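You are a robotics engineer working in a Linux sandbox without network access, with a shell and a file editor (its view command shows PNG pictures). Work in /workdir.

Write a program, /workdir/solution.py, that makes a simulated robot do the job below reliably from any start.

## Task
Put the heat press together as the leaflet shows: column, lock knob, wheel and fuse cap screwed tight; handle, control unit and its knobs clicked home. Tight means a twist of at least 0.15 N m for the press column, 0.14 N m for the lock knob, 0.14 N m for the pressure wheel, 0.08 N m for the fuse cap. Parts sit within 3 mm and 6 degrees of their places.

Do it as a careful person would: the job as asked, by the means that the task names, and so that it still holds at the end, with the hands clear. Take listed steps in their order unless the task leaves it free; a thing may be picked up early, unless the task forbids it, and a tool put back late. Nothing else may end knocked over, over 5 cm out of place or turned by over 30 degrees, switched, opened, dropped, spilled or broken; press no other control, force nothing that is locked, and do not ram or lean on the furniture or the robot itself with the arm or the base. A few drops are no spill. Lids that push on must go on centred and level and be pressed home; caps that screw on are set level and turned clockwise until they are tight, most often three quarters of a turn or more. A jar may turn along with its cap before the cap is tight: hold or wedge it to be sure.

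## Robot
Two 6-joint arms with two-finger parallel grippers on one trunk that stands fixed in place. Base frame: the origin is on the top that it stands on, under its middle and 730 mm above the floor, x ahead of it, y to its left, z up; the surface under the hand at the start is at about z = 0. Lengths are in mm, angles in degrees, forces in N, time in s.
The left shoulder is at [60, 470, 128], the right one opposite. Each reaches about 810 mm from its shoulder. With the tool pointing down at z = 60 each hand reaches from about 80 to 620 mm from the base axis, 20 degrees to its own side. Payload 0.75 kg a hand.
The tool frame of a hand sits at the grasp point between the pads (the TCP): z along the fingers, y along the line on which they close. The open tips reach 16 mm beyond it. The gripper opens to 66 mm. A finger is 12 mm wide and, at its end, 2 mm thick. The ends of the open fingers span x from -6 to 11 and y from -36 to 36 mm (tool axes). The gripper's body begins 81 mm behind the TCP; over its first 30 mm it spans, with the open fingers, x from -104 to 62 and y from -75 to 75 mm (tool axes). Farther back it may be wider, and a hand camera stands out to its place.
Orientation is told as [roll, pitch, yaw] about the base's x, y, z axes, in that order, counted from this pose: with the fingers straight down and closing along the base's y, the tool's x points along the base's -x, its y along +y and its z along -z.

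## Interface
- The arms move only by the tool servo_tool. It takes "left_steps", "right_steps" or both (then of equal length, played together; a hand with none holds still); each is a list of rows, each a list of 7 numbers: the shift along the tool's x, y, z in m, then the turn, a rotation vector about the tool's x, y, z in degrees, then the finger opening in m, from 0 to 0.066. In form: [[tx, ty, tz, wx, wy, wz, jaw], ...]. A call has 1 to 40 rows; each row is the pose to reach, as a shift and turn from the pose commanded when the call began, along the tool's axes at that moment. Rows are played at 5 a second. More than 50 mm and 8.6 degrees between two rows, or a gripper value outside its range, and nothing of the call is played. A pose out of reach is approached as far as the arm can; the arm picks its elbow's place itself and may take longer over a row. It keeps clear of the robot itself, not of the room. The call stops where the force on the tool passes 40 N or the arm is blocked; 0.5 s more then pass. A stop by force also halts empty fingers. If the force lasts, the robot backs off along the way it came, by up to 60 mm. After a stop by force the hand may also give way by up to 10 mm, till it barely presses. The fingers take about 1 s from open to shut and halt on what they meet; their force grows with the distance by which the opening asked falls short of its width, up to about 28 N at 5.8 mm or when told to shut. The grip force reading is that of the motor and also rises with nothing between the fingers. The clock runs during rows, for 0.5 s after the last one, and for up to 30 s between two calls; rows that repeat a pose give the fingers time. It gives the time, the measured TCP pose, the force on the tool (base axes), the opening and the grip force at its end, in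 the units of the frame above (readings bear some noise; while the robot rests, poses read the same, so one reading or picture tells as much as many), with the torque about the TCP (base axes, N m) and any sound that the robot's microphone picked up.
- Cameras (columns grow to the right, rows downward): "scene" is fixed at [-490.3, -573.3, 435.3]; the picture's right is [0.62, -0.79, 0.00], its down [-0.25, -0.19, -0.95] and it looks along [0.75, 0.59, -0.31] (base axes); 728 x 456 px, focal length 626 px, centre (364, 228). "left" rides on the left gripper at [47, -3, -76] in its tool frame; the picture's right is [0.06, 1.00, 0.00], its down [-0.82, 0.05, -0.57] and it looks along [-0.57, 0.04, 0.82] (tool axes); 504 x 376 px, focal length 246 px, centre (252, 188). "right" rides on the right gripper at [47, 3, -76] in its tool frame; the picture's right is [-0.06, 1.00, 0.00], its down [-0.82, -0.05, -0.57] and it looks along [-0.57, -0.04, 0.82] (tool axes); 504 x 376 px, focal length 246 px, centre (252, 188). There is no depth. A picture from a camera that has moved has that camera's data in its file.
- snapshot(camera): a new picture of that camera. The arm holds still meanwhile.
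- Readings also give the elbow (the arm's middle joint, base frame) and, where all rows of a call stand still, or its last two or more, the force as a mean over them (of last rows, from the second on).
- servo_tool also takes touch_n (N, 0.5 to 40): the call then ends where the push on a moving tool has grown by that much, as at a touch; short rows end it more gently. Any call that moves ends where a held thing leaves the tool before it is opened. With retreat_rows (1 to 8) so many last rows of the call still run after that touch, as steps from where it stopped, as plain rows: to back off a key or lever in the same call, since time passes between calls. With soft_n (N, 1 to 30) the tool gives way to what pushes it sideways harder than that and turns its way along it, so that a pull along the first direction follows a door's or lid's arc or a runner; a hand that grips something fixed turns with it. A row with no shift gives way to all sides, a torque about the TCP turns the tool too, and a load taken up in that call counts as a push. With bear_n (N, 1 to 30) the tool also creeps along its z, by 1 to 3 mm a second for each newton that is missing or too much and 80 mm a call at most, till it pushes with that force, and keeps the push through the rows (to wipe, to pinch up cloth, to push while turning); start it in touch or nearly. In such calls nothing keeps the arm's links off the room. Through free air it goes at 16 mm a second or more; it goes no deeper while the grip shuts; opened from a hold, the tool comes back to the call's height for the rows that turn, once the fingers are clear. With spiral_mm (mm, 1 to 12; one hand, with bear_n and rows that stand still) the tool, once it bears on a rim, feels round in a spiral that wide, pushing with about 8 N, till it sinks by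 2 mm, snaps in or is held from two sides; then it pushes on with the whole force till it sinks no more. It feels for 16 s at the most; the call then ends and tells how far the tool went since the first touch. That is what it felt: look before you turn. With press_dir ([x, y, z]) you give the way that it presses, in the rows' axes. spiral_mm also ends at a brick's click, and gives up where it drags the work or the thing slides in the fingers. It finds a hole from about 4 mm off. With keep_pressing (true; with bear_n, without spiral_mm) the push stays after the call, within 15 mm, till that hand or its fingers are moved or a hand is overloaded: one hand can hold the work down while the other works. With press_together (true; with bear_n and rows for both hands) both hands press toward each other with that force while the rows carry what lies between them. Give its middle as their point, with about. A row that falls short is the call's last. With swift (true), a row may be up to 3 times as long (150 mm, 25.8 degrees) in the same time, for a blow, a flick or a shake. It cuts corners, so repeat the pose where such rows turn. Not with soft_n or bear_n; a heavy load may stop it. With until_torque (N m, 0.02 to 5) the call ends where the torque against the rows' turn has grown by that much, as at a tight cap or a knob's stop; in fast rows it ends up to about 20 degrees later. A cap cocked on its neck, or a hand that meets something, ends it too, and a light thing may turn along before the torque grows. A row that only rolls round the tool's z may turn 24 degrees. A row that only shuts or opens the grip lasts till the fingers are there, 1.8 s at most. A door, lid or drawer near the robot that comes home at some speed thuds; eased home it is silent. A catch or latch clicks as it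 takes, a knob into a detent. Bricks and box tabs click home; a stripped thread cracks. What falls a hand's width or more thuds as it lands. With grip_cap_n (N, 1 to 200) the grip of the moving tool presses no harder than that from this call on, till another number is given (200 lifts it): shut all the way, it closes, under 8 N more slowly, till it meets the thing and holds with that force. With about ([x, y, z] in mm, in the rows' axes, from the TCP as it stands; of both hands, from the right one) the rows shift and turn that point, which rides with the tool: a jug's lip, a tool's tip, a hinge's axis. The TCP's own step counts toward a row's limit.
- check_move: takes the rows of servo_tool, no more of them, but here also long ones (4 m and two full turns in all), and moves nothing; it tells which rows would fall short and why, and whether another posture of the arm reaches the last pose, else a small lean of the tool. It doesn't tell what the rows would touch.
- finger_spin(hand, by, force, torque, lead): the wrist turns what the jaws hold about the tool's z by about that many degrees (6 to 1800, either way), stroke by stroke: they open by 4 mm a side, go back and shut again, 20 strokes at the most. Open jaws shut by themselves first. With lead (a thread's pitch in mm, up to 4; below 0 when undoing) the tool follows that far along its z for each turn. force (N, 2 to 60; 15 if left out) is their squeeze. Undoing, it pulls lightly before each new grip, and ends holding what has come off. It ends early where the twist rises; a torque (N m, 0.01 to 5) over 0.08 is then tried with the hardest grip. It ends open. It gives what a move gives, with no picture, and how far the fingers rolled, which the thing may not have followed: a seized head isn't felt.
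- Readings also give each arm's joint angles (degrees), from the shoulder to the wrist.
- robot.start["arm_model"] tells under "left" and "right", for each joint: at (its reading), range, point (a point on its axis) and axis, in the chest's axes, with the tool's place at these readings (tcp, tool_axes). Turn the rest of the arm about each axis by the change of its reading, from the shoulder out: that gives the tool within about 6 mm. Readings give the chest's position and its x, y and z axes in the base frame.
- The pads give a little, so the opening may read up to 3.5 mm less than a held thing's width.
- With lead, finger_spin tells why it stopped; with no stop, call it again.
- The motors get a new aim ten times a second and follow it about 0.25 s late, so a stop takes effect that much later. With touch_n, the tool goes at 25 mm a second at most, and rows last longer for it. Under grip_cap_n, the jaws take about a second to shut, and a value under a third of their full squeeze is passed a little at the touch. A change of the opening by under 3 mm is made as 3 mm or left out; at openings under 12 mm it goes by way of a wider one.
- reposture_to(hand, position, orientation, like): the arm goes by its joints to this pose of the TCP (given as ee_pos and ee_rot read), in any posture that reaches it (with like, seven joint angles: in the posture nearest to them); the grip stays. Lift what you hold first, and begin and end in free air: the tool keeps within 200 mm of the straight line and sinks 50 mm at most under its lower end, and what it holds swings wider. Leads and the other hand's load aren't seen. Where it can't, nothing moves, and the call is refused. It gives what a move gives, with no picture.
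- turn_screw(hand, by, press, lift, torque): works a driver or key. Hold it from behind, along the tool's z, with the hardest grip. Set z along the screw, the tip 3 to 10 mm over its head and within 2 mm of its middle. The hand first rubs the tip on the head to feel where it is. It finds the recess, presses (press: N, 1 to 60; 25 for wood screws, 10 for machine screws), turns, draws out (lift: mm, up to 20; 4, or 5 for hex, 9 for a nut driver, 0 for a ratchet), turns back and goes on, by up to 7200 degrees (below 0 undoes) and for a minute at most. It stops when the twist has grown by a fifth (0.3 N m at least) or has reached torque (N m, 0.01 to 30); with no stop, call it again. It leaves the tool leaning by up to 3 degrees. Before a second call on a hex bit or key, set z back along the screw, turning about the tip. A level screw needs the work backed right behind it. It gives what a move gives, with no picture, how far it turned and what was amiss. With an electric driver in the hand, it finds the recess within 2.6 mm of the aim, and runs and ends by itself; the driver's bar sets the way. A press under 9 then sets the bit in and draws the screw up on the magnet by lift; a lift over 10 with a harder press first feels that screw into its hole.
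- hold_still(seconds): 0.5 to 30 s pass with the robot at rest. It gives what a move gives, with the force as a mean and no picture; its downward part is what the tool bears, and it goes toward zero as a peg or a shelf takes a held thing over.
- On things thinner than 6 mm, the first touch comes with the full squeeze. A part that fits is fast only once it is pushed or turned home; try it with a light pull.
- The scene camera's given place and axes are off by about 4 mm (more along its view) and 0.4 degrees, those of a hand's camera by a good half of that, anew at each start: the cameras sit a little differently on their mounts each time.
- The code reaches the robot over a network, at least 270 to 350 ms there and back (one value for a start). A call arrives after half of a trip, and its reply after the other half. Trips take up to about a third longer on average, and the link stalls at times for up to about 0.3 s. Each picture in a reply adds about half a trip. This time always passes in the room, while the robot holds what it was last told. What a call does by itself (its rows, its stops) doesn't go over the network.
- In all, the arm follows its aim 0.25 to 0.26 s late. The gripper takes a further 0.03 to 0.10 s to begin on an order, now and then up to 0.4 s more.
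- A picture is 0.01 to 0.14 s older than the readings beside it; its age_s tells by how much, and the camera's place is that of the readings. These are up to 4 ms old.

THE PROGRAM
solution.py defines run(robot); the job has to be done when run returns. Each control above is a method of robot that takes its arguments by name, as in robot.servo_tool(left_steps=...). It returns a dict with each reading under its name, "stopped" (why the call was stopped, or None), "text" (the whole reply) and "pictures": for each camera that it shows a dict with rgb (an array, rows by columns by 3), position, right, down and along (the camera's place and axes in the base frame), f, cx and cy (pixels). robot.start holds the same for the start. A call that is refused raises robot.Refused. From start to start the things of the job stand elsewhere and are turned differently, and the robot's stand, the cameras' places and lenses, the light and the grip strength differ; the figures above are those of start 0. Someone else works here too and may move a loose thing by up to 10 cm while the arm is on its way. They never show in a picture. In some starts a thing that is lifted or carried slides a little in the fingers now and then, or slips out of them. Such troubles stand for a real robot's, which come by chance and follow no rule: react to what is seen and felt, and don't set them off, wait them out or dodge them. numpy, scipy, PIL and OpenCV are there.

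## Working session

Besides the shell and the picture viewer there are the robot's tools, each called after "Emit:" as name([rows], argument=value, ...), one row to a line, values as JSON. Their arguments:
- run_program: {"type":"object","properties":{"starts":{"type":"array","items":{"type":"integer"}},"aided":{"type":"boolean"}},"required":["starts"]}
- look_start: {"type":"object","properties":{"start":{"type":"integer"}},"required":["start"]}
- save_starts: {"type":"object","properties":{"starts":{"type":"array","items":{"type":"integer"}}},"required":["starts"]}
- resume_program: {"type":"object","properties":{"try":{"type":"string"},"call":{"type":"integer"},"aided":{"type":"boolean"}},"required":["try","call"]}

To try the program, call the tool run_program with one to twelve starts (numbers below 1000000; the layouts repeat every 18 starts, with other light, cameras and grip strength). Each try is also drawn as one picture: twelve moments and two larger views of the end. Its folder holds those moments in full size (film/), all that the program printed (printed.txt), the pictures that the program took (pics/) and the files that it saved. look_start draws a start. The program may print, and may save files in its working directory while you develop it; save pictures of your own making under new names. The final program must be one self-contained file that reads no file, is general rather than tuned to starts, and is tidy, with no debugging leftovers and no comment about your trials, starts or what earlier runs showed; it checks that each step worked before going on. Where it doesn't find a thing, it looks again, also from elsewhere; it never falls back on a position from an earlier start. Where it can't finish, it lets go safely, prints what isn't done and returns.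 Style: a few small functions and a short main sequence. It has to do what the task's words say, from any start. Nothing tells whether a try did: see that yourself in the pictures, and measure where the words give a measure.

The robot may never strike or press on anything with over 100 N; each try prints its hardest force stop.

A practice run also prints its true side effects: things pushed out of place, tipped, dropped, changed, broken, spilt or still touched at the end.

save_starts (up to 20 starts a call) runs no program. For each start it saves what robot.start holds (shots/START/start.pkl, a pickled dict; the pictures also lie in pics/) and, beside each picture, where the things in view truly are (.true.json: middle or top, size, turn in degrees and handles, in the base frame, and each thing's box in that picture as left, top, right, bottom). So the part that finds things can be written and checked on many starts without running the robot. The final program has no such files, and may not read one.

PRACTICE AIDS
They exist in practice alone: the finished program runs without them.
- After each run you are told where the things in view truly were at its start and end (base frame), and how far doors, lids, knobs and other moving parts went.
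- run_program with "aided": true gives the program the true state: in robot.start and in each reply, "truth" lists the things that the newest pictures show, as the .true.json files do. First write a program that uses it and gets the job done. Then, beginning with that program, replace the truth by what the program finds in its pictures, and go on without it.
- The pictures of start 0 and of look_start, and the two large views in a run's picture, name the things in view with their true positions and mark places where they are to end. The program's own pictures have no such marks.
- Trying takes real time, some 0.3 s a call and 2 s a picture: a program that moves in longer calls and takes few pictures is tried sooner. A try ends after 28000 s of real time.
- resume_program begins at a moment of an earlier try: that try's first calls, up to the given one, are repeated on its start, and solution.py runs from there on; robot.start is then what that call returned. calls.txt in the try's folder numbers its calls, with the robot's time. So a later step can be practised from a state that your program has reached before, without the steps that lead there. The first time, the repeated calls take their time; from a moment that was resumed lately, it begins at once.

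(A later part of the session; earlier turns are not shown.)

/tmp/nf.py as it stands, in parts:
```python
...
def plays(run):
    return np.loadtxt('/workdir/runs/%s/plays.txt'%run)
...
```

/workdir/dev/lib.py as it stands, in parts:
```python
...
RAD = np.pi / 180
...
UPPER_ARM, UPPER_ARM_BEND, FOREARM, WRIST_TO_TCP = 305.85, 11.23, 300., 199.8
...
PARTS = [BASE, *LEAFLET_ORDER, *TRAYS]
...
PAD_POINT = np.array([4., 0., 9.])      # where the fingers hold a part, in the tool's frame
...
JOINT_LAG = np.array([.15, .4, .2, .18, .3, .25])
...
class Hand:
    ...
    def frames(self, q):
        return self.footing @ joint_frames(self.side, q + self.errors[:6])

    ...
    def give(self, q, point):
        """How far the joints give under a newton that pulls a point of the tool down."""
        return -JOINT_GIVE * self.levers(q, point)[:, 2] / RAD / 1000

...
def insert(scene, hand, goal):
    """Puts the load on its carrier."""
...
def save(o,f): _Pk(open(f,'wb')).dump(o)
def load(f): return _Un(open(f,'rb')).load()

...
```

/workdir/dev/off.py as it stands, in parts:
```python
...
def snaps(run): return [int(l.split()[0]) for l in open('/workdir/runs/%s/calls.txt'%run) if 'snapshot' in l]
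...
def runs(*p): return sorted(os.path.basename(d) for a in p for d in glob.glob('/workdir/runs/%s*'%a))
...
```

View /workdir/view/m.png

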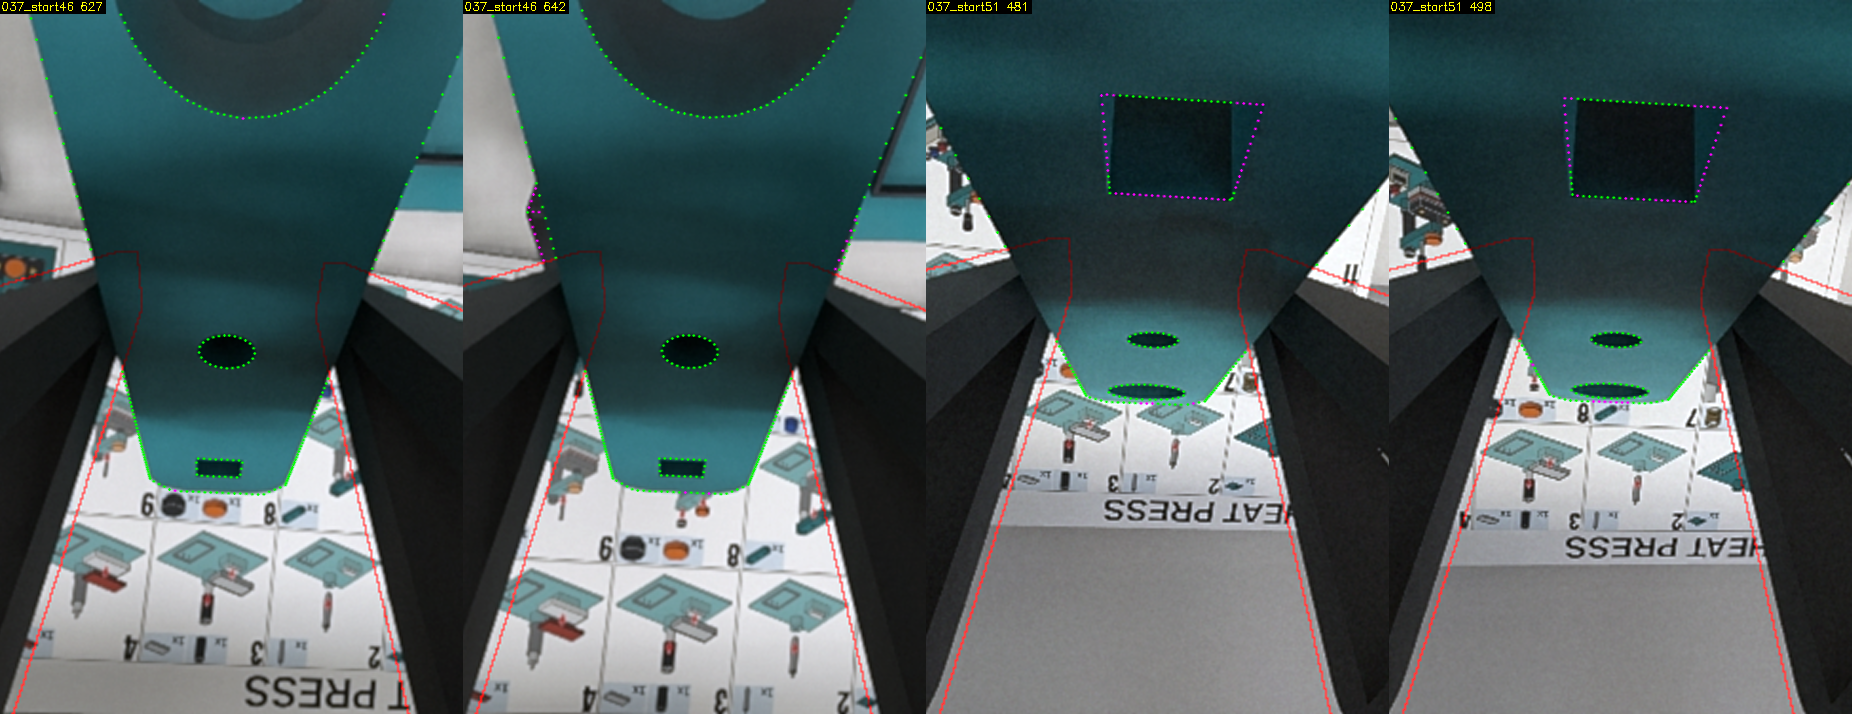

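```bash
cd /workdir && cat dev/plays.py; python3 dev/plays.py 037_start46 636 660; python3 dev/plays.py 037_start51 492 497; for d in runs/037*; do awk '/^##### press arm/{printf "%s lean %s: ", FILENAME, $(NF-1); k=1} k&&/dipped/{print; k=0}' $d/out.txt; done | cut -c6-110
```

```text
import sys; sys.path.insert(0,'/workdir/dev')
from lib import *
import glob
A=np.loadtxt(sorted(glob.glob('/workdir/runs/%s*/plays.txt'%sys.argv[1]))[0],ndmin=2)
for a,b in zip(A,A[1:]):
    if int(sys.argv[2])<=b[0]<=int(sys.argv[3]):
        s='right' if b[1]>0 else 'left'; p=lambda q:joint_frames(s,q)[-1][:3,3]
        print(int(b[0]),'dq',(b[15:21]-a[15:21])[:5],'c-q',(b[9:15]-b[15:21])[:5],'dp',(p(b[15:21])-p(a[15:21])).round(1),'F',b[21:24],'q3 %.0f'%b[17])
636 dq [-0.   -0.14  0.38 -0.04 -0.39] c-q [ 0.01 -1.52 -0.95 -0.51  0.3 ] dp [ 0.2 -0.1 -0.6] F [-4.   8.5 -8. ] q3 49
637 dq [ 0.02 -0.09  0.37  0.05 -0.38] c-q [-0.01 -1.56 -0.95 -0.54  0.3 ] dp [-0.2 -0.4 -1.1] F [  7.4 -12.8   2.1] q3 49
638 dq [-0.04  1.62  0.09 -0.15 -0.32] c-q [ 0.05 -0.73 -0.67 -0.51  0.25] dp [  1.9  -1.7 -15.6] F [-5.5 11.7 -6.8] q3 49
640 dq [ 0.11 -0.49  1.94  0.13 -1.5 ] c-q [ 0.12 -3.67  0.35 -0.15 -0.66] dp [-1.7 -0.1 -5.8] F [ 13.1 -23.3   2.3] q3 51
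644 dq [ 0.02 -0.87  1.78 -0.05 -1.61] c-q [-0.21 -3.57 -0.   -0.16 -0.28] dp [-0.3  0.3 -1.1] F [  9.  -18.1  -0.4] q3 53
645 dq [-0.02 -0.12 -0.21 -0.15  0.17] c-q [ 0.03 -3.39 -0.37 -0.52 -0.26] dp [0.6 0.4 2.4] F [  6.3 -11.6  -4. ] q3 53
646 dq [ 0.   -0.3  -0.07  0.02  0.07] c-q [ 0.03 -3.59 -0.31 -0.54 -0.32] dp [-0.2  0.2  3.2] F [  7.1 -12.8  -2.4] q3 53
647 dq [ 0.01 -0.06 -0.03 -0.05 -0.05] c-q [ 0.02 -3.73 -0.28 -0.48 -0.28] dp [ 0.2 -0.1  0.8] F [ 2.9 -5.8 -6.4] q3 53
648 dq [ 0.01 -0.44  0.08 -0.   -0.16] c-q [ 0.02 -3.44 -0.36 -0.48 -0.11] dp [-0.1 -0.   3.8] F [ 10.6 -18.6   0.3] q3 53
649 dq [-0.03 -0.05  0.06 -0.32  0.49] c-q [ 0.04 -1.6  -0.65 -0.36 -0.08] dp [0.3 2.4 0.1] F [-4.7  8.5 -9. ] q3 53
650 dq [ 0.01  0.11  0.08  0.29 -0.39] c-q [ 0.   -1.76 -0.66 -0.57  0.24] dp [-0.4 -1.6 -1.6] F [  7.6 -12.6   2.7] q3 53
651 dq [ 0.02 -0.07  0.25 -0.03  0.15] c-q [-0.01 -1.58 -0.83 -0.56  0.02] dp [-0.7  1.1 -0.8] F [-5.5 10.  -8.6] q3 53
652 dq [-0.02 -0.01  0.19 -0.13 -0.38] c-q [ 0.04 -1.64 -0.77 -0.49  0.16] dp [ 0.9 -0.3 -0.7] F [  7.  -12.6   2.9] q3 53
653 dq [-0.05  0.06 -0.06  0.21  0.3 ] c-q [ 0.06 -1.7  -0.52 -0.63 -0.38] dp [-0.6  0.6 -0.5] F [-5.6 10.3 -8.1] q3 53
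654 dq [ 0.02 -0.07  0.11  0.06 -0.45] c-q [-0.   -1.58 -0.7  -0.56  0.14] dp [ 0.2 -1.2  0.2] F [-0.8 -0.1 -3.8] q3 53
655 dq [ 0.03  0.01 -0.05 -0.34  0.34] c-q [-0.02 -1.66 -0.54 -0.26 -0.31] dp [0.3 1.3 0.3] F [ 3.6 -6.4 -0.6] q3 53
656 dq [-0.03  0.    0.01  0.33 -0.54] c-q [ 0.04 -1.65 -0.6  -0.68  0.29] dp [ 0.1 -2.  -0.1] F [ 3.1 -4.9 -1.3] q3 53
657 dq [ 0.07  1.09 -0.1  -0.27  0.17] c-q [-0.06 -0.35 -0.48 -0.41 -0.25] dp [ 0.5 -0.4 -9.6] F [-6.7 11.3 -1.5] q3 53
659 dq [ 0.05 -0.02 -0.11 -0.14 -0.05] c-q [-0.04 -3.49 -0.48 -0.55 -0.03] dp [ 0.2 -0.5  1. ] F [ 4.1 -8.5 -6.3] q3 53
660 dq [ 0.   -0.74  0.08 -0.02 -0.08] c-q [-0.04 -3.33 -0.55 -0.53  0.05] dp [-0.2  0.5  6.6] F [ 10.2 -21.1   0.3] q3 53
492 dq [-0.02 -0.01  0.23 -0.14 -0.  ] c-q [ 0.02 -1.76 -0.81 -1.07 -0.09] dp [ 0.4  0.7 -0.9] F [ -5.7  15.3 -10.1] q3 41
493 dq [ 0.03 -0.01  0.08 -0.19 -0.55] c-q [-0.04 -1.75 -0.66 -0.83  0.31] dp [ 0.7 -1.6  0.4] F [  4.7 -16.1   2.9] q3 41
494 dq [ 0.11  1.96  0.16 -0.68  0.06] c-q [-0.12 -0.98 -0.74 -0.71 -0.14] dp [  1.2  -1.3 -19. ] F [-1.7  2.7 -1.2] q3 41
496 dq [-0.25 -0.84  2.08  1.08 -1.31] c-q [-0.06 -3.73 -0.19 -0.39 -0.27] dp [-0.9  1.  -5. ] F [  8.3 -27.9   1. ] q3 43
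037_start38/out.txt lean 0:    dipped to 36.6/36.6 [ 0.78 -0.81 36.58]
037_start43/out.txt lean 10:    dipped to 31.9/36.6 [ 0.22 -1.16 30.74]
037_start45/out.txt lean 0:    dipped to 36.4/36.6 [ 0.39 -0.38 34.3 ]
037_start46/out.txt lean 20:    dipped to 34.0/36.6 [ 1.66 -0.7  33.98]
037_start46/out.txt lean 20:    dipped to 35.7/36.6 [ 1.49  0.9  34.99]
037_start46/out.txt lean 20:    dipped to 35.5/36.6 [ 1.89 -0.15 35.44]
037_start46/out.txt lean 20:    dipped to 35.9/36.6 [ 2.67  0.22 35.31]
037_start46/out.txt lean 20:    dipped to 32.0/36.6 [ 1.5   0.81 31.98]
037_start49/out.txt lean 0:    dipped to 34.8/36.6 [ 0.05 -0.73 34.77]
037_start50/out.txt lean 0: runs/037_start50/out.txt lean 0:    dipped to 36.4/36.6 [ 0.06  0.57 36.43]
037_start51/out.txt lean 40:    dipped to 32.2/36.6 [ 2.6  -0.65 32.23]
037_start51/out.txt lean 40:    dipped to 32.6/36.6 [ 4.57  4.02 32.56]
037_start51/out.txt lean 40:    dipped to 32.3/36.6 [ 6.17  4.33 32.31]
037_start51/out.txt lean 40:    dipped to 40.6/36.6 [ 4.74  1.65 40.61]
037_start51/out.txt lean 40:    dipped to 28.8/36.6 [ 4.74  3.44 28.82]
037_start52/out.txt lean 10:    dipped to 34.4/36.6 [-0.33 -0.03 32.04]
037_start53/out.txt lean 0:    dipped to 38.5/36.6 [ 1.35 -0.87 38.54]
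```

```bash
cd /workdir && cat > dev/sagfit.py <<'EOF'
import sys; sys.path.insert(0,'/workdir/dev')
from off import *
sc=load('runs/037_start46/ck/%d.pkl'%(snaps('037_start46')[0]-1))[0]
R=[]
for run in runs('034','036','037'):
    A=np.loadtxt('runs/%s/plays.txt'%run)
    for a,b in zip(A,A[1:]):
        h=sc.hands[int(b[1]>0)]; c0,c,q=b[3:9],b[9:15],b[15:21]; t=h.frames(q)[-1]
        dq=q-a[15:21]
        if a[1]!=b[1] or np.abs(dq).max()>8 or (t[2,3]-h.frames(a[15:21])[-1][2,3])>15:     # free moves
            R.append((b[2],*(q-c),*(c-c0),*h.give(q,PAD_POINT),*h.give(q,(-15,0,-110)),np.sin((q[1]+UPPER_ARM_BEND)*RAD),np.sin((q[1]+q[2])*RAD),*q))
R=np.array(R); np.save('/tmp/R.npy',R); print(len(R))
EOF
python3 dev/sagfit.py; cat > /tmp/s2.py <<'EOF'
import sys; sys.path.insert(0,'/workdir/dev')
from off import *
from scipy.optimize import least_squares
R=np.load('/tmp/R.npy'); L=R[:,0].astype(int); E=R[:,1:7]; M=R[:,7:13]; G=R[:,13:19]; H=R[:,19:25]; up,fo=R[:,25],R[:,26]
def rob(f,x0): s=least_squares(f,x0,loss='soft_l1',f_scale=.1); return s.x,1.48*np.median(np.abs(s.fun))
par={}
for j in range(6):
    m=(np.abs(M[:,j])>.15)&(L==0); s=np.sign(M[m,j])
    def f(x):
        sag=x[0]*up[m]*(j==1)+x[1]*fo[m]*(j in(1,2))+x[2]*H[m,j]; return E[m,j]-sag+s*(x[3]+x[4]*np.abs(sag))
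    par[j],r=rob(f,[1,.5,.3,.2,.5]); print('J%d'%(j+1),m.sum(),par[j],'res %.3f'%r,'old %.3f'%(1.48*np.median(np.abs(f([1.1,.65 if j==1 else .42,0,JOINT_LAG[j],.5])))))
for k,p in enumerate(PARTS[1:17],1):
    o=[]
    for j in (1,2,3,4):
        m=(np.abs(M[:,j])>.15)&(L==k)&(np.abs(G[:,j])>.04); s=np.sign(M[m,j]); x=par[j]
        def f(w):
            sag=x[0]*up[m]*(j==1)+x[1]*fo[m]*(j in(1,2))+x[2]*H[m,j]; return E[m,j]-sag-w*G[m,j]+s*(x[3]+x[4]*np.abs(sag))
        if m.sum()>3: w,r=rob(f,[1.]); o.append('J%d n%3d w %5.2f r %.2f'%(j+1,m.sum(),w[0],r))
    print('%-15s %.1f'%(p.name,p.weight),' | '.join(o))
EOF
python3 /tmp/s2.py
```

```text
8668
J1 4117 [1.   0.5  0.3  0.15 0.5 ] res 0.135 old 0.136
J2 6821 [-0.3  -0.31 15.43  0.34  0.58] res 0.270 old 0.337
J3 7290 [1.   0.09 2.99 0.18 0.58] res 0.297 old 0.321
J4 2013 [ 1.   26.38 -0.02  0.11 11.46] res 0.176 old 0.198
J5 5907 [1.   4.25 0.64 0.16 2.18] res 0.265 old 0.296
J6 5802 [  1.   -19.64  -2.2    0.29  -2.25] res 0.210 old 0.212
press column    2.0 J2 n 51 w  7.57 r 0.31 | J3 n 52 w  3.18 r 0.27 | J5 n 18 w  2.23 r 0.28
spacer tube     0.7 J2 n 42 w  2.03 r 0.31 | J3 n 48 w  1.90 r 0.20 | J4 n 12 w  0.33 r 0.23 | J5 n 26 w  0.95 r 0.25
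lower platen    2.0 J2 n105 w  5.01 r 0.37 | J3 n120 w  3.33 r 0.26 | J4 n 66 w  0.75 r 0.18 | J5 n 59 w  1.13 r 0.21
silicone pad    0.5 J2 n 39 w  2.60 r 0.22 | J3 n 40 w  2.23 r 0.22 | J4 n  4 w  0.84 r 0.12
heater head     2.0 J2 n 40 w  5.55 r 0.29 | J3 n 40 w  3.63 r 0.23 | J4 n  4 w  0.78 r 0.04 | J5 n 11 w  0.08 r 0.20
coil spring     0.0 J2 n 37 w  0.22 r 0.24 | J3 n 39 w  1.53 r 0.28 | J4 n  6 w  0.11 r 0.20 | J5 n 13 w -0.28 r 0.24
press arm       2.0 J2 n 77 w  8.84 r 0.40 | J3 n 80 w  3.37 r 0.46 | J4 n 41 w  1.01 r 0.21 | J5 n 28 w  1.80 r 0.33
pressure wheel  0.0 J2 n 30 w  2.38 r 0.37 | J3 n 28 w  2.79 r 0.38 | J4 n 12 w  0.59 r 0.13 | J5 n 28 w -0.30 r 0.21
lock knob       0.0 J2 n 40 w  2.61 r 0.37 | J3 n 40 w  1.67 r 0.34 | J4 n 18 w  0.39 r 0.09 | J5 n 32 w  0.01 r 0.27
handle rod      0.0 J2 n 34 w  1.92 r 0.26 | J3 n 32 w  2.69 r 0.29 | J4 n 13 w  0.44 r 0.27 | J5 n 34 w  0.44 r 0.17
handle grip     0.0 J2 n 31 w  1.24 r 0.36 | J3 n 32 w  0.92 r 0.26 | J4 n 27 w  0.36 r 0.33 | J5 n 26 w  0.56 r 0.16
control unit    1.5 J2 n113 w  5.62 r 0.44 | J3 n114 w  0.43 r 0.36 | J4 n 13 w  0.32 r 0.21 | J5 n 30 w  1.84 r 0.34
fuse            0.0 J2 n 54 w  1.51 r 0.33 | J3 n 49 w  2.00 r 0.30 | J4 n 13 w  0.50 r 0.27 | J5 n 33 w -0.06 r 0.33
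time knob       0.0 J2 n 53 w  2.29 r 0.31 | J3 n 51 w  1.11 r 0.36 | J4 n 25 w  0.67 r 0.21 | J5 n 41 w  0.65 r 0.22
heat knob       0.0 J2 n 49 w  2.19 r 0.29 | J3 n 53 w  1.99 r 0.41 | J4 n 16 w  0.18 r 0.23 | J5 n 38 w -0.29 r 0.33
fuse cap        0.0 J2 n 89 w  1.77 r 0.29 | J3 n102 w  1.26 r 0.37 | J4 n 25 w  0.57 r 0.15 | J5 n 60 w  0.12 r 0.30
```

```bash
cd /workdir && ls src dev runs | head -150 && wc -l src/*
```

```text
dev:
G.pkl
aid.py
an.py
an2.py
an3.py
at.sh
basefit.py
bench_load.py
bench_see.py
bundle.py
cal.py
closing.py
det.py
det0.py
dimfit.py
e1.py
e10.py
e11.py
e12.py
e13.py
e14.py
e2.py
e3.py
e4.py
e5.py
e6.py
e7.py
e8.py
e9.py
ed.py
ex.py
fingerfit.py
hooks.py
kin.py
lib.py
lib_old.py
misses.py
mk.sh
models.py
mont.py
moved.py
off.py
pecks.py
plantab.py
plays.py
plot.py
pnp.pkl
pnp.py
pushes.py
rect.py
sagfit.py
seg.sh
show.py
sum.sh
truth.py
vis.py
widths.py
zoom.py

runs:
002_start1
003_start0
004_start2
005_start13
006_start12
006_start2
007_start8
008_start13
008_start2
008_start8
009_start8
010_start8
011_start6
012_start6
013_start6
014_start6
015_start6
016_start6
017_start6
018_start6
019_start6
020_start6
021_start6
022_start6
023_start6
024_start6
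025_start6
026_start6
027_start6
028_start2
028_start6
029_start2
030_start0
030_start4
030_start8
031_start1
031_start14
031_start17
031_start2
032_start10
032_start19
032_start20
032_start32
032_start35
032_start4
033_start19
033_start35
034_start18
034_start19
034_start21
034_start23
034_start25
034_start26
034_start29
034_start35
035_start18
036_start36
036_start37
036_start39
036_start40
036_start41
036_start42
036_start44
036_start47
037_start38
037_start43
037_start45
037_start46
037_start48
037_start49
037_start50
037_start51
037_start52
037_start53

src:
a_geom.py
b_shape.py
c_parts.py
d_fit.py
e_hand.py
f_scene.py
g_plan.py
h_work.py
i_find.py
j_main.py
  126 src/a_geom.py
   63 src/b_shape.py
  119 src/c_parts.py
  219 src/d_fit.py
  243 src/e_hand.py
  115 src/f_scene.py
  300 src/g_plan.py
  241 src/h_work.py
  217 src/i_find.py
   96 src/j_main.py
 1739 total
```

```bash
cd /workdir && cat src/a_geom* src/e_hand*
```

```text
"""Puts the heat press together in the order of its leaflet.

Lengths are in mm and angles in degrees; a pose is a 4 x 4 matrix. Every part is found in the
hand cameras' pictures by fitting its outline, and the same fits correct the arms' readings.
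"""
from contextlib import suppress
from dataclasses import dataclass, field
from functools import cache, partial
from itertools import groupby, islice, product

import cv2
import numpy as np
from scipy.spatial.transform import Rotation

# ---------------------------------------------------------------- poses

RAD = np.pi / 180
UP = np.array([0., 0., 1.])
norm = np.linalg.norm


def rotation(vector):
    return cv2.Rodrigues(np.asarray(vector, float) * RAD)[0]


def rotation_vector(matrix):
    return Rotation.from_matrix(matrix[:3, :3]).as_rotvec(degrees=True)


def pose(place=(0, 0, 0), axes=np.eye(3)):
    result = np.eye(4)
    result[:3, :3], result[:3, 3] = axes, place
    return result


def shift(x=0., y=0., z=0.):
    return pose((x, y, z))


def turn(x=0., y=0., z=0.):
    return pose(axes=rotation((x, y, z)))


def inverse(frame):
    return pose(-frame[:3, :3].T @ frame[:3, 3], frame[:3, :3].T)


def apply(frame, points):
    return np.asarray(points) @ frame[:3, :3].T + frame[:3, 3]


def from_twist(twist):
    return pose(twist[:3], rotation(twist[3:]))


def to_twist(frame):
    return np.r_[frame[:3, 3], rotation_vector(frame)]


def unit(vectors):
    return vectors / (norm(vectors, axis=-1, keepdims=True) + 1e-12)


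def heading(vector):
    return np.arctan2(vector[1], vector[0]) / RAD


def angle_between(a, b):
    return np.arccos(np.clip(unit(a) @ unit(b), -1, 1)) / RAD


def spread(sigmas, frame=np.eye(4)):
    """Covariance of a twist of the frame, from deviations along and about the outer axes."""
    axes = np.kron(np.eye(2), frame[:3, :3])
    return axes.T @ np.diag(np.square(sigmas, dtype=float)) @ axes


# ---------------------------------------------------------------- kinematics

UPPER_ARM, UPPER_ARM_BEND, FOREARM, WRIST_TO_TCP = 305.85, 11.23, 300., 199.8
# The joints are kept off their stops, the straight elbow and the straight wrist.
JOINT_RANGE = np.array([[-170, -100, 20, -120, 8, -173], [170, 68, 176, 120, 125, 173]])
SIGN = {"left": -1, "right": 1}
SHOULDER = {side: np.array([60., -470. * sign, 128.]) for side, sign in SIGN.items()}
TOOL_DOWN = turn(y=180)


def joint_frames(side, q):
    """The frames behind the six joints, and the tool's."""
    sign = SIGN[side]
    waist = pose(SHOULDER[side]) @ turn(z=sign * q[0])
    upper = waist @ turn(y=q[1] + UPPER_ARM_BEND)
    fore = upper @ shift(z=UPPER_ARM) @ turn(y=q[2] - UPPER_ARM_BEND)
    roll = fore @ shift(z=FOREARM) @ turn(z=sign * q[3])
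    pitch = roll @ turn(y=q[4])
    spin = pitch @ turn(z=sign * q[5])
    return np.array([waist, upper, fore, roll, pitch, spin, spin @ shift(z=WRIST_TO_TCP)])


def joint_angles(side, tool):
    """The elbow-up posture for a tool pose; the elbow comes out straight if it is too far."""
    wrist = tool[:3, 3] - WRIST_TO_TCP * tool[:3, 2] - SHOULDER[side]
    span = norm(wrist)
    lean = np.arctan2(np.hypot(*wrist[:2]), wrist[2]) / RAD
    lift, drop = (np.arccos(np.clip((a * a + span * span - b * b) / (2 * a * span), -1, 1)) / RAD
                  for a, b in ((UPPER_ARM, FOREARM), (FOREARM, UPPER_ARM)))
    m = (rotation(UP * heading(wrist)) @ rotation((0, lean + drop, 0))).T @ tool[:3, :3]
    sign = SIGN[side]
    return np.array([sign * heading(wrist), lean - lift - UPPER_ARM_BEND,
                     lift + drop + UPPER_ARM_BEND, sign * heading(m[:, 2]),
                     np.arccos(min(m[2, 2], 1)) / RAD, sign * heading((-m[2, 0], m[2, 1]))])


def within_range(q, margin=0):
    return bool(np.all(q > JOINT_RANGE[0] + margin) and np.all(q < JOINT_RANGE[1] - margin))


def comfortable(q):
    return within_range(q, np.array([7, 5, 15, 7, 7, 7]))


def read_pose(reply, side):
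    axes = Rotation.from_euler("xyz", reply[side + "_ee_rot"], degrees=True).as_matrix()
    return pose(reply[side + "_ee_pos"], axes) @ TOOL_DOWN


# ---------------------------------------------------------------- the hands

PAD_POINT = np.array([4., 0., 9.])      # where the fingers hold a part, in the tool's frame
FINGERTIP = np.array([6., 0., 15.])
# An arm's errors: six joint offsets, then the twists of its shoulder and of its camera's mount.
ERROR_SIGMAS = np.array([.6, .6, .6, 3, 2, 3, 4, 4, 3, .6, .6, .3, 1.8, 1.8, 3.2, .2, .2, .2])
DRIFT_SIGMAS = np.r_[np.zeros(6), .4, .4, .15, np.zeros(9)]     # from one posture to the next
# By how much friction keeps each joint behind its command.
JOINT_LAG = np.array([.15, .4, .2, .18, .3, .25])
JOINT_GIVE = np.array([1.33, .216, .252, 5.4, 1.55, 5.5])       # degrees for a N m


class Trouble(Exception):
    """A step did not go as planned."""


def picture_pose(picture):
    u, _, v = np.linalg.svd(np.column_stack([picture[k] for k in ("right", "down", "along")]))
    return pose(picture["position"], u @ v)


class Hand:
    """One arm, steered by its joints. Poses that it takes and gives are true ones, not readings."""

    def __init__(self, robot, side):
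        self.robot, self.side, self.jaw, self.command = robot, side, 66., None
        self.errors, self.clicks, self.shunned = np.zeros(18), 0, []
        self.other = self.load = self.grasp = self.source = None
        self.given_mount = inverse(read_pose(robot.start, side)) \
            @ picture_pose(robot.start["pictures"][side])
        self.read(robot.start)

    @property
    def mount(self):
        return self.given_mount @ from_twist(self.errors[12:])

    @property
    def footing(self):
        return pose(SHOULDER[self.side]) @ from_twist(self.errors[6:12]) @ pose(-SHOULDER[self.side])

    @property
    def tool(self):
        return self.frames(self.q)[-1]

    @property
    def clicked(self):
        return self.clicks > 0

    def grips(self, part):
        return -4 < self.width - part.width < 1.5

    def frames(self, q):
        return self.footing @ joint_frames(self.side, q + self.errors[:6])

    def posture(self, tool):
        return joint_angles(self.side, inverse(self.footing) @ tool) - self.errors[:6]

    def error_jacobian(self, q, frame):
        """The twist of a frame that rides on the camera, for a unit of each of the arm's errors."""
        frames, sign, zero = self.frames(q), SIGN[self.side], np.zeros((3, 3))
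        camera = frames[-1] @ self.mount
        joints = [sign * frames[k, :3, 2] if k in (0, 3, 5) else frames[k, :3, 1] for k in range(6)]
        axes = np.vstack([joints, zero, np.eye(3), zero, camera[:3, :3].T])
        pivots = np.vstack([frames[:6, :3, 3], [frames[0, :3, 3]] * 6, [camera[:3, 3]] * 6])
        slides = np.vstack([zero, zero, np.eye(3), zero, camera[:3, :3].T, zero])
        slides += np.cross(axes, frame[:3, 3] - pivots) * RAD
        return np.c_[slides @ frame[:3, :3], axes @ frame[:3, :3]].T

    def read(self, reply):
        self.q = joint_angles(self.side, read_pose(reply, self.side))
        self.width, self.angles = reply[self.side + "_width"], list(reply[self.side + "_joint angles"])
        self.force = np.array(reply[self.side + "_wrist_force"])
        self.torque = np.array(reply[self.side + "_torque"])
        self.listen(reply)

    def listen(self, reply):
        sounds = reply["text"].partition("heard:")[2].partition("\n")[0]
        self.clicks += sounds.count("snap") - sounds.count("pop")

    def call(self, control, **arguments):
        try:
            reply = control(**arguments)
        except self.robot.Refused as refusal:
            raise Trouble(f"a move of the {self.side} hand was refused") from refusal
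        self.read(reply)
        return reply

    def look(self):
        reply = self.robot.snapshot(camera=self.side)
        self.listen(reply)
        return View(self, reply["pictures"][self.side])

    def levers(self, q, point):
        """How far a point of the tool moves for a degree of each joint."""
        frame = pose(apply(self.frames(q)[-1], point))
        return self.error_jacobian(q, frame)[:3, :6].T

    def give(self, q, point):
        """How far the joints give under a newton that pulls a point of the tool down."""
        return -JOINT_GIVE * self.levers(q, point)[:, 2] / RAD / 1000

    def aim(self, q, motion):
        """The command under which the joints come to rest at q, moving in the given directions."""
        upper, fore = np.sin((q[1] + UPPER_ARM_BEND) * RAD), np.sin((q[1] + q[2]) * RAD)
        sag = np.array([0, 1.1 * upper + .65 * fore, .42 * fore, 0, 0, 0])
        if self.load:
            sag += self.load.weight * self.give(q, PAD_POINT)
        return q - sag + (JOINT_LAG + .5 * np.abs(sag)) * np.sign(motion)

    def take_command(self):
        """Makes the commanded pose known by commanding the present one anew."""
        command = self.aim(self.q, 0)
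        tool = joint_frames(self.side, command)[-1]
        angles = Rotation.from_matrix((tool @ TOOL_DOWN)[:3, :3]).as_euler("xyz", degrees=True)
        self.call(self.robot.reposture_to, hand=self.side, position=tool[:3, 3].tolist(),
                  orientation=angles.tolist(), like=self.angles)
        self.command = command

    def steps(self, rows, jaw):
        """Joint commands as the robot takes them: as steps of the tool from the last command."""
        back = inverse(joint_frames(self.side, self.command)[-1])
        twists = [to_twist(back @ joint_frames(self.side, q)[-1]) for q in rows]
        for before, twist in zip(twists, twists[1:]):       # a turn counts on beyond half a circle
            twist[3:] -= 360 * unit(twist[3:]) * (norm(twist[3:] - before[3:]) > 180)
        return {self.side + "_steps": [np.r_[t[:3] / 1000, t[3:], jaw / 1000].tolist() for t in twists]}

    def allows(self, tools, jaw):
        """Whether the robot would let the hand go to these poses, near as they are to its own body."""
        if self.command is None:
            self.take_command()
        rows = [self.posture(tool) for tool in tools]
        rows = self.between(self.command, rows[0], 150) + rows[1:]
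        return "fall short" not in self.robot.check_move(**self.steps(rows, jaw))["text"]

    def play(self, commands, **options):
        """Plays joint commands, split into rows that are short enough. Tells why it stopped."""
        if self.command is None:
            self.take_command()
        rows = [self.command]
        for command in commands:
            rows += self.between(rows[-1], command, 48) or [command]
        for first in range(1, len(rows), 40):
            batch = rows[first:first + 40]
            reply = self.call(self.robot.servo_tool, **self.steps(batch, self.jaw), **options)
            if reply["stopped"] or "out of reach" in reply["text"]:
                self.other.command = None       # a stop resets the commands of both arms
                self.take_command()
                return reply["stopped"] or "out of reach"
            self.command = batch[-1]
        played(self, rows)  #D
        return None

    def follow(self, postures, rest=3, bear=0.):
        """Moves through the postures, taking up each joint's friction and bearing down by some N."""
        path = np.array([self.q, *postures])
        motions = np.diff(path, axis=0) * (np.ptp(path, axis=0) > .03)
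        commands = [self.aim(q, motion) + bear * self.give(q, PAD_POINT)
                    for q, motion in zip(path, [motions[0], *motions])]
        return self.play(commands + commands[-1:] * rest)

    def line(self, tool, pace=10.):
        """Moves the tool in a straight line, by pace mm a row."""
        start = self.tool
        twist = to_twist(inverse(start) @ tool)
        count = int(max(norm(twist[:3]) / pace, norm(twist[3:]) / 7)) + 1
        return self.follow([self.posture(start @ from_twist(twist * k / count))
                            for k in range(1, count + 1)])

    def between(self, start, goal, pace=42.):
        """Postures a row apart that turn all joints evenly from the start to the goal."""
        frames = [joint_frames(self.side, q)[-1] for q in np.linspace(start, goal, 5)]
        steps = 4 * np.array([to_twist(inverse(a) @ b) for a, b in zip(frames, frames[1:])])
        degrees = pace / (2.2 if np.array_equal(start[:5], goal[:5]) else 5.8)
        count = max(norm(steps[:, :3], axis=1).max() / pace, norm(steps[:, 3:], axis=1).max() / degrees)
        return list(np.linspace(start, goal, int(np.ceil(count - 1e-6)) + 1)[1:])

    def lowered(self, q, depth):
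        """The posture in which the shoulder alone has taken the tool down by so much."""
        return q - np.eye(6)[1] * depth / self.levers(q, PAD_POINT)[1, 2]

    def dip(self, depth):
        """Lowers the tool by the shoulder alone, with 10 N at most; the other joints stay as they are."""
        goal, most = self.lowered(self.q, depth), 10 * self.give(self.q, PAD_POINT)[1]
        self.follow(np.linspace(self.q, goal, 3 + int(abs(depth) / 2))[1:], rest=2)
        for _ in range(3):
            short = (goal - self.q)[1] * np.sign(depth)
            more = min(short, most - (self.command - self.aim(self.q, depth))[1] * np.sign(depth))
            if more > .12:
                self.play([self.command + np.eye(6)[1] * more * np.sign(depth)] * 3)

    def settle(self, target, point, tolerance):
        """Nudges the wrist till a dip would bring a point of the tool down on the target."""
        for _ in range(8):
            levers = self.levers(self.q, point)
            slant = (np.eye(3) - np.outer(UP, levers[1] / levers[1, 2]))[:, :2]
            levers, miss = levers @ slant, (apply(self.tool, point) - target) @ slant
            settling(miss, _, tolerance)  #D
            if norm(miss) < tolerance:
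                return
            if norm(miss) > 3:
                self.line(shift(*-miss) @ self.tool)
                continue
            eager = levers * np.array([.002, 0, .002, 1, 1, 0])[:, None]
            motion = eager @ np.linalg.solve(levers.T @ eager + .01 * np.eye(2), -miss)
            motion *= np.abs(motion) * norm(levers, axis=1) > .15
            goal = self.q + motion
            if self.play([self.aim(goal, motion)] * 4 + [self.aim(goal, 0)]):
                return

    def hover(self, tool, height, point, tolerance):
        """Goes to where a dip by about the height will bring the tool to this pose."""
        with suppress(Trouble):     # the commanded pose drifts a little from call to call
            self.take_command()
        above = self.frames(self.lowered(self.posture(tool), -height))[-1]
        miss = apply(above, point) - apply(self.tool, point)
        if max(norm(miss[:2]) / 3, abs(miss[2]) / 3, norm(rotation_vector(inverse(above) @ self.tool))) > 1:
            self.line(above, pace=5)
        if (sunk := (above - self.tool)[2, 3]) > 3:
            self.dip(-sunk)
        self.settle(apply(tool, point), point, tolerance)

    def push(self, point, bottom, most):
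        """Presses a point of the tool straight down, as hard as it takes, till it snaps or is at the bottom."""
        start, force = self.tool, -4 * UP
        miss = apply(start, point) - bottom
        while miss[2] > 0 and -force[2] <= most and not self.clicked:
            q = self.posture(pose(bottom + miss[2] * UP - apply(start, point)) @ start)
            levers = self.levers(q, point)
            give = JOINT_GIVE[:, None] * levers / RAD / 1000
            goal = self.aim(q, -give[:, 2].round(3)) + give @ force
            if self.play([*np.linspace(self.command, goal, 4)[1:], goal, goal]):
                break
            before, miss = miss[2], apply(self.tool, point) - bottom
            P("   push", force, self.force, miss)  #D
            aside = .85 * force[:2] - .6 * np.linalg.solve((levers.T @ give)[:2, :2], miss[:2])
            force = np.r_[np.clip(aside, -4, 4), force[2] - 3 * (before - miss[2] < .7)]
        self.play(np.linspace(self.command, self.aim(self.q, 0), 5)[1:])

    def set_jaw(self, opening, **options):
        self.jaw = float(np.clip(opening, 0, 66))
        self.play([self.aim(self.q, 0)] * 5, **options)
```

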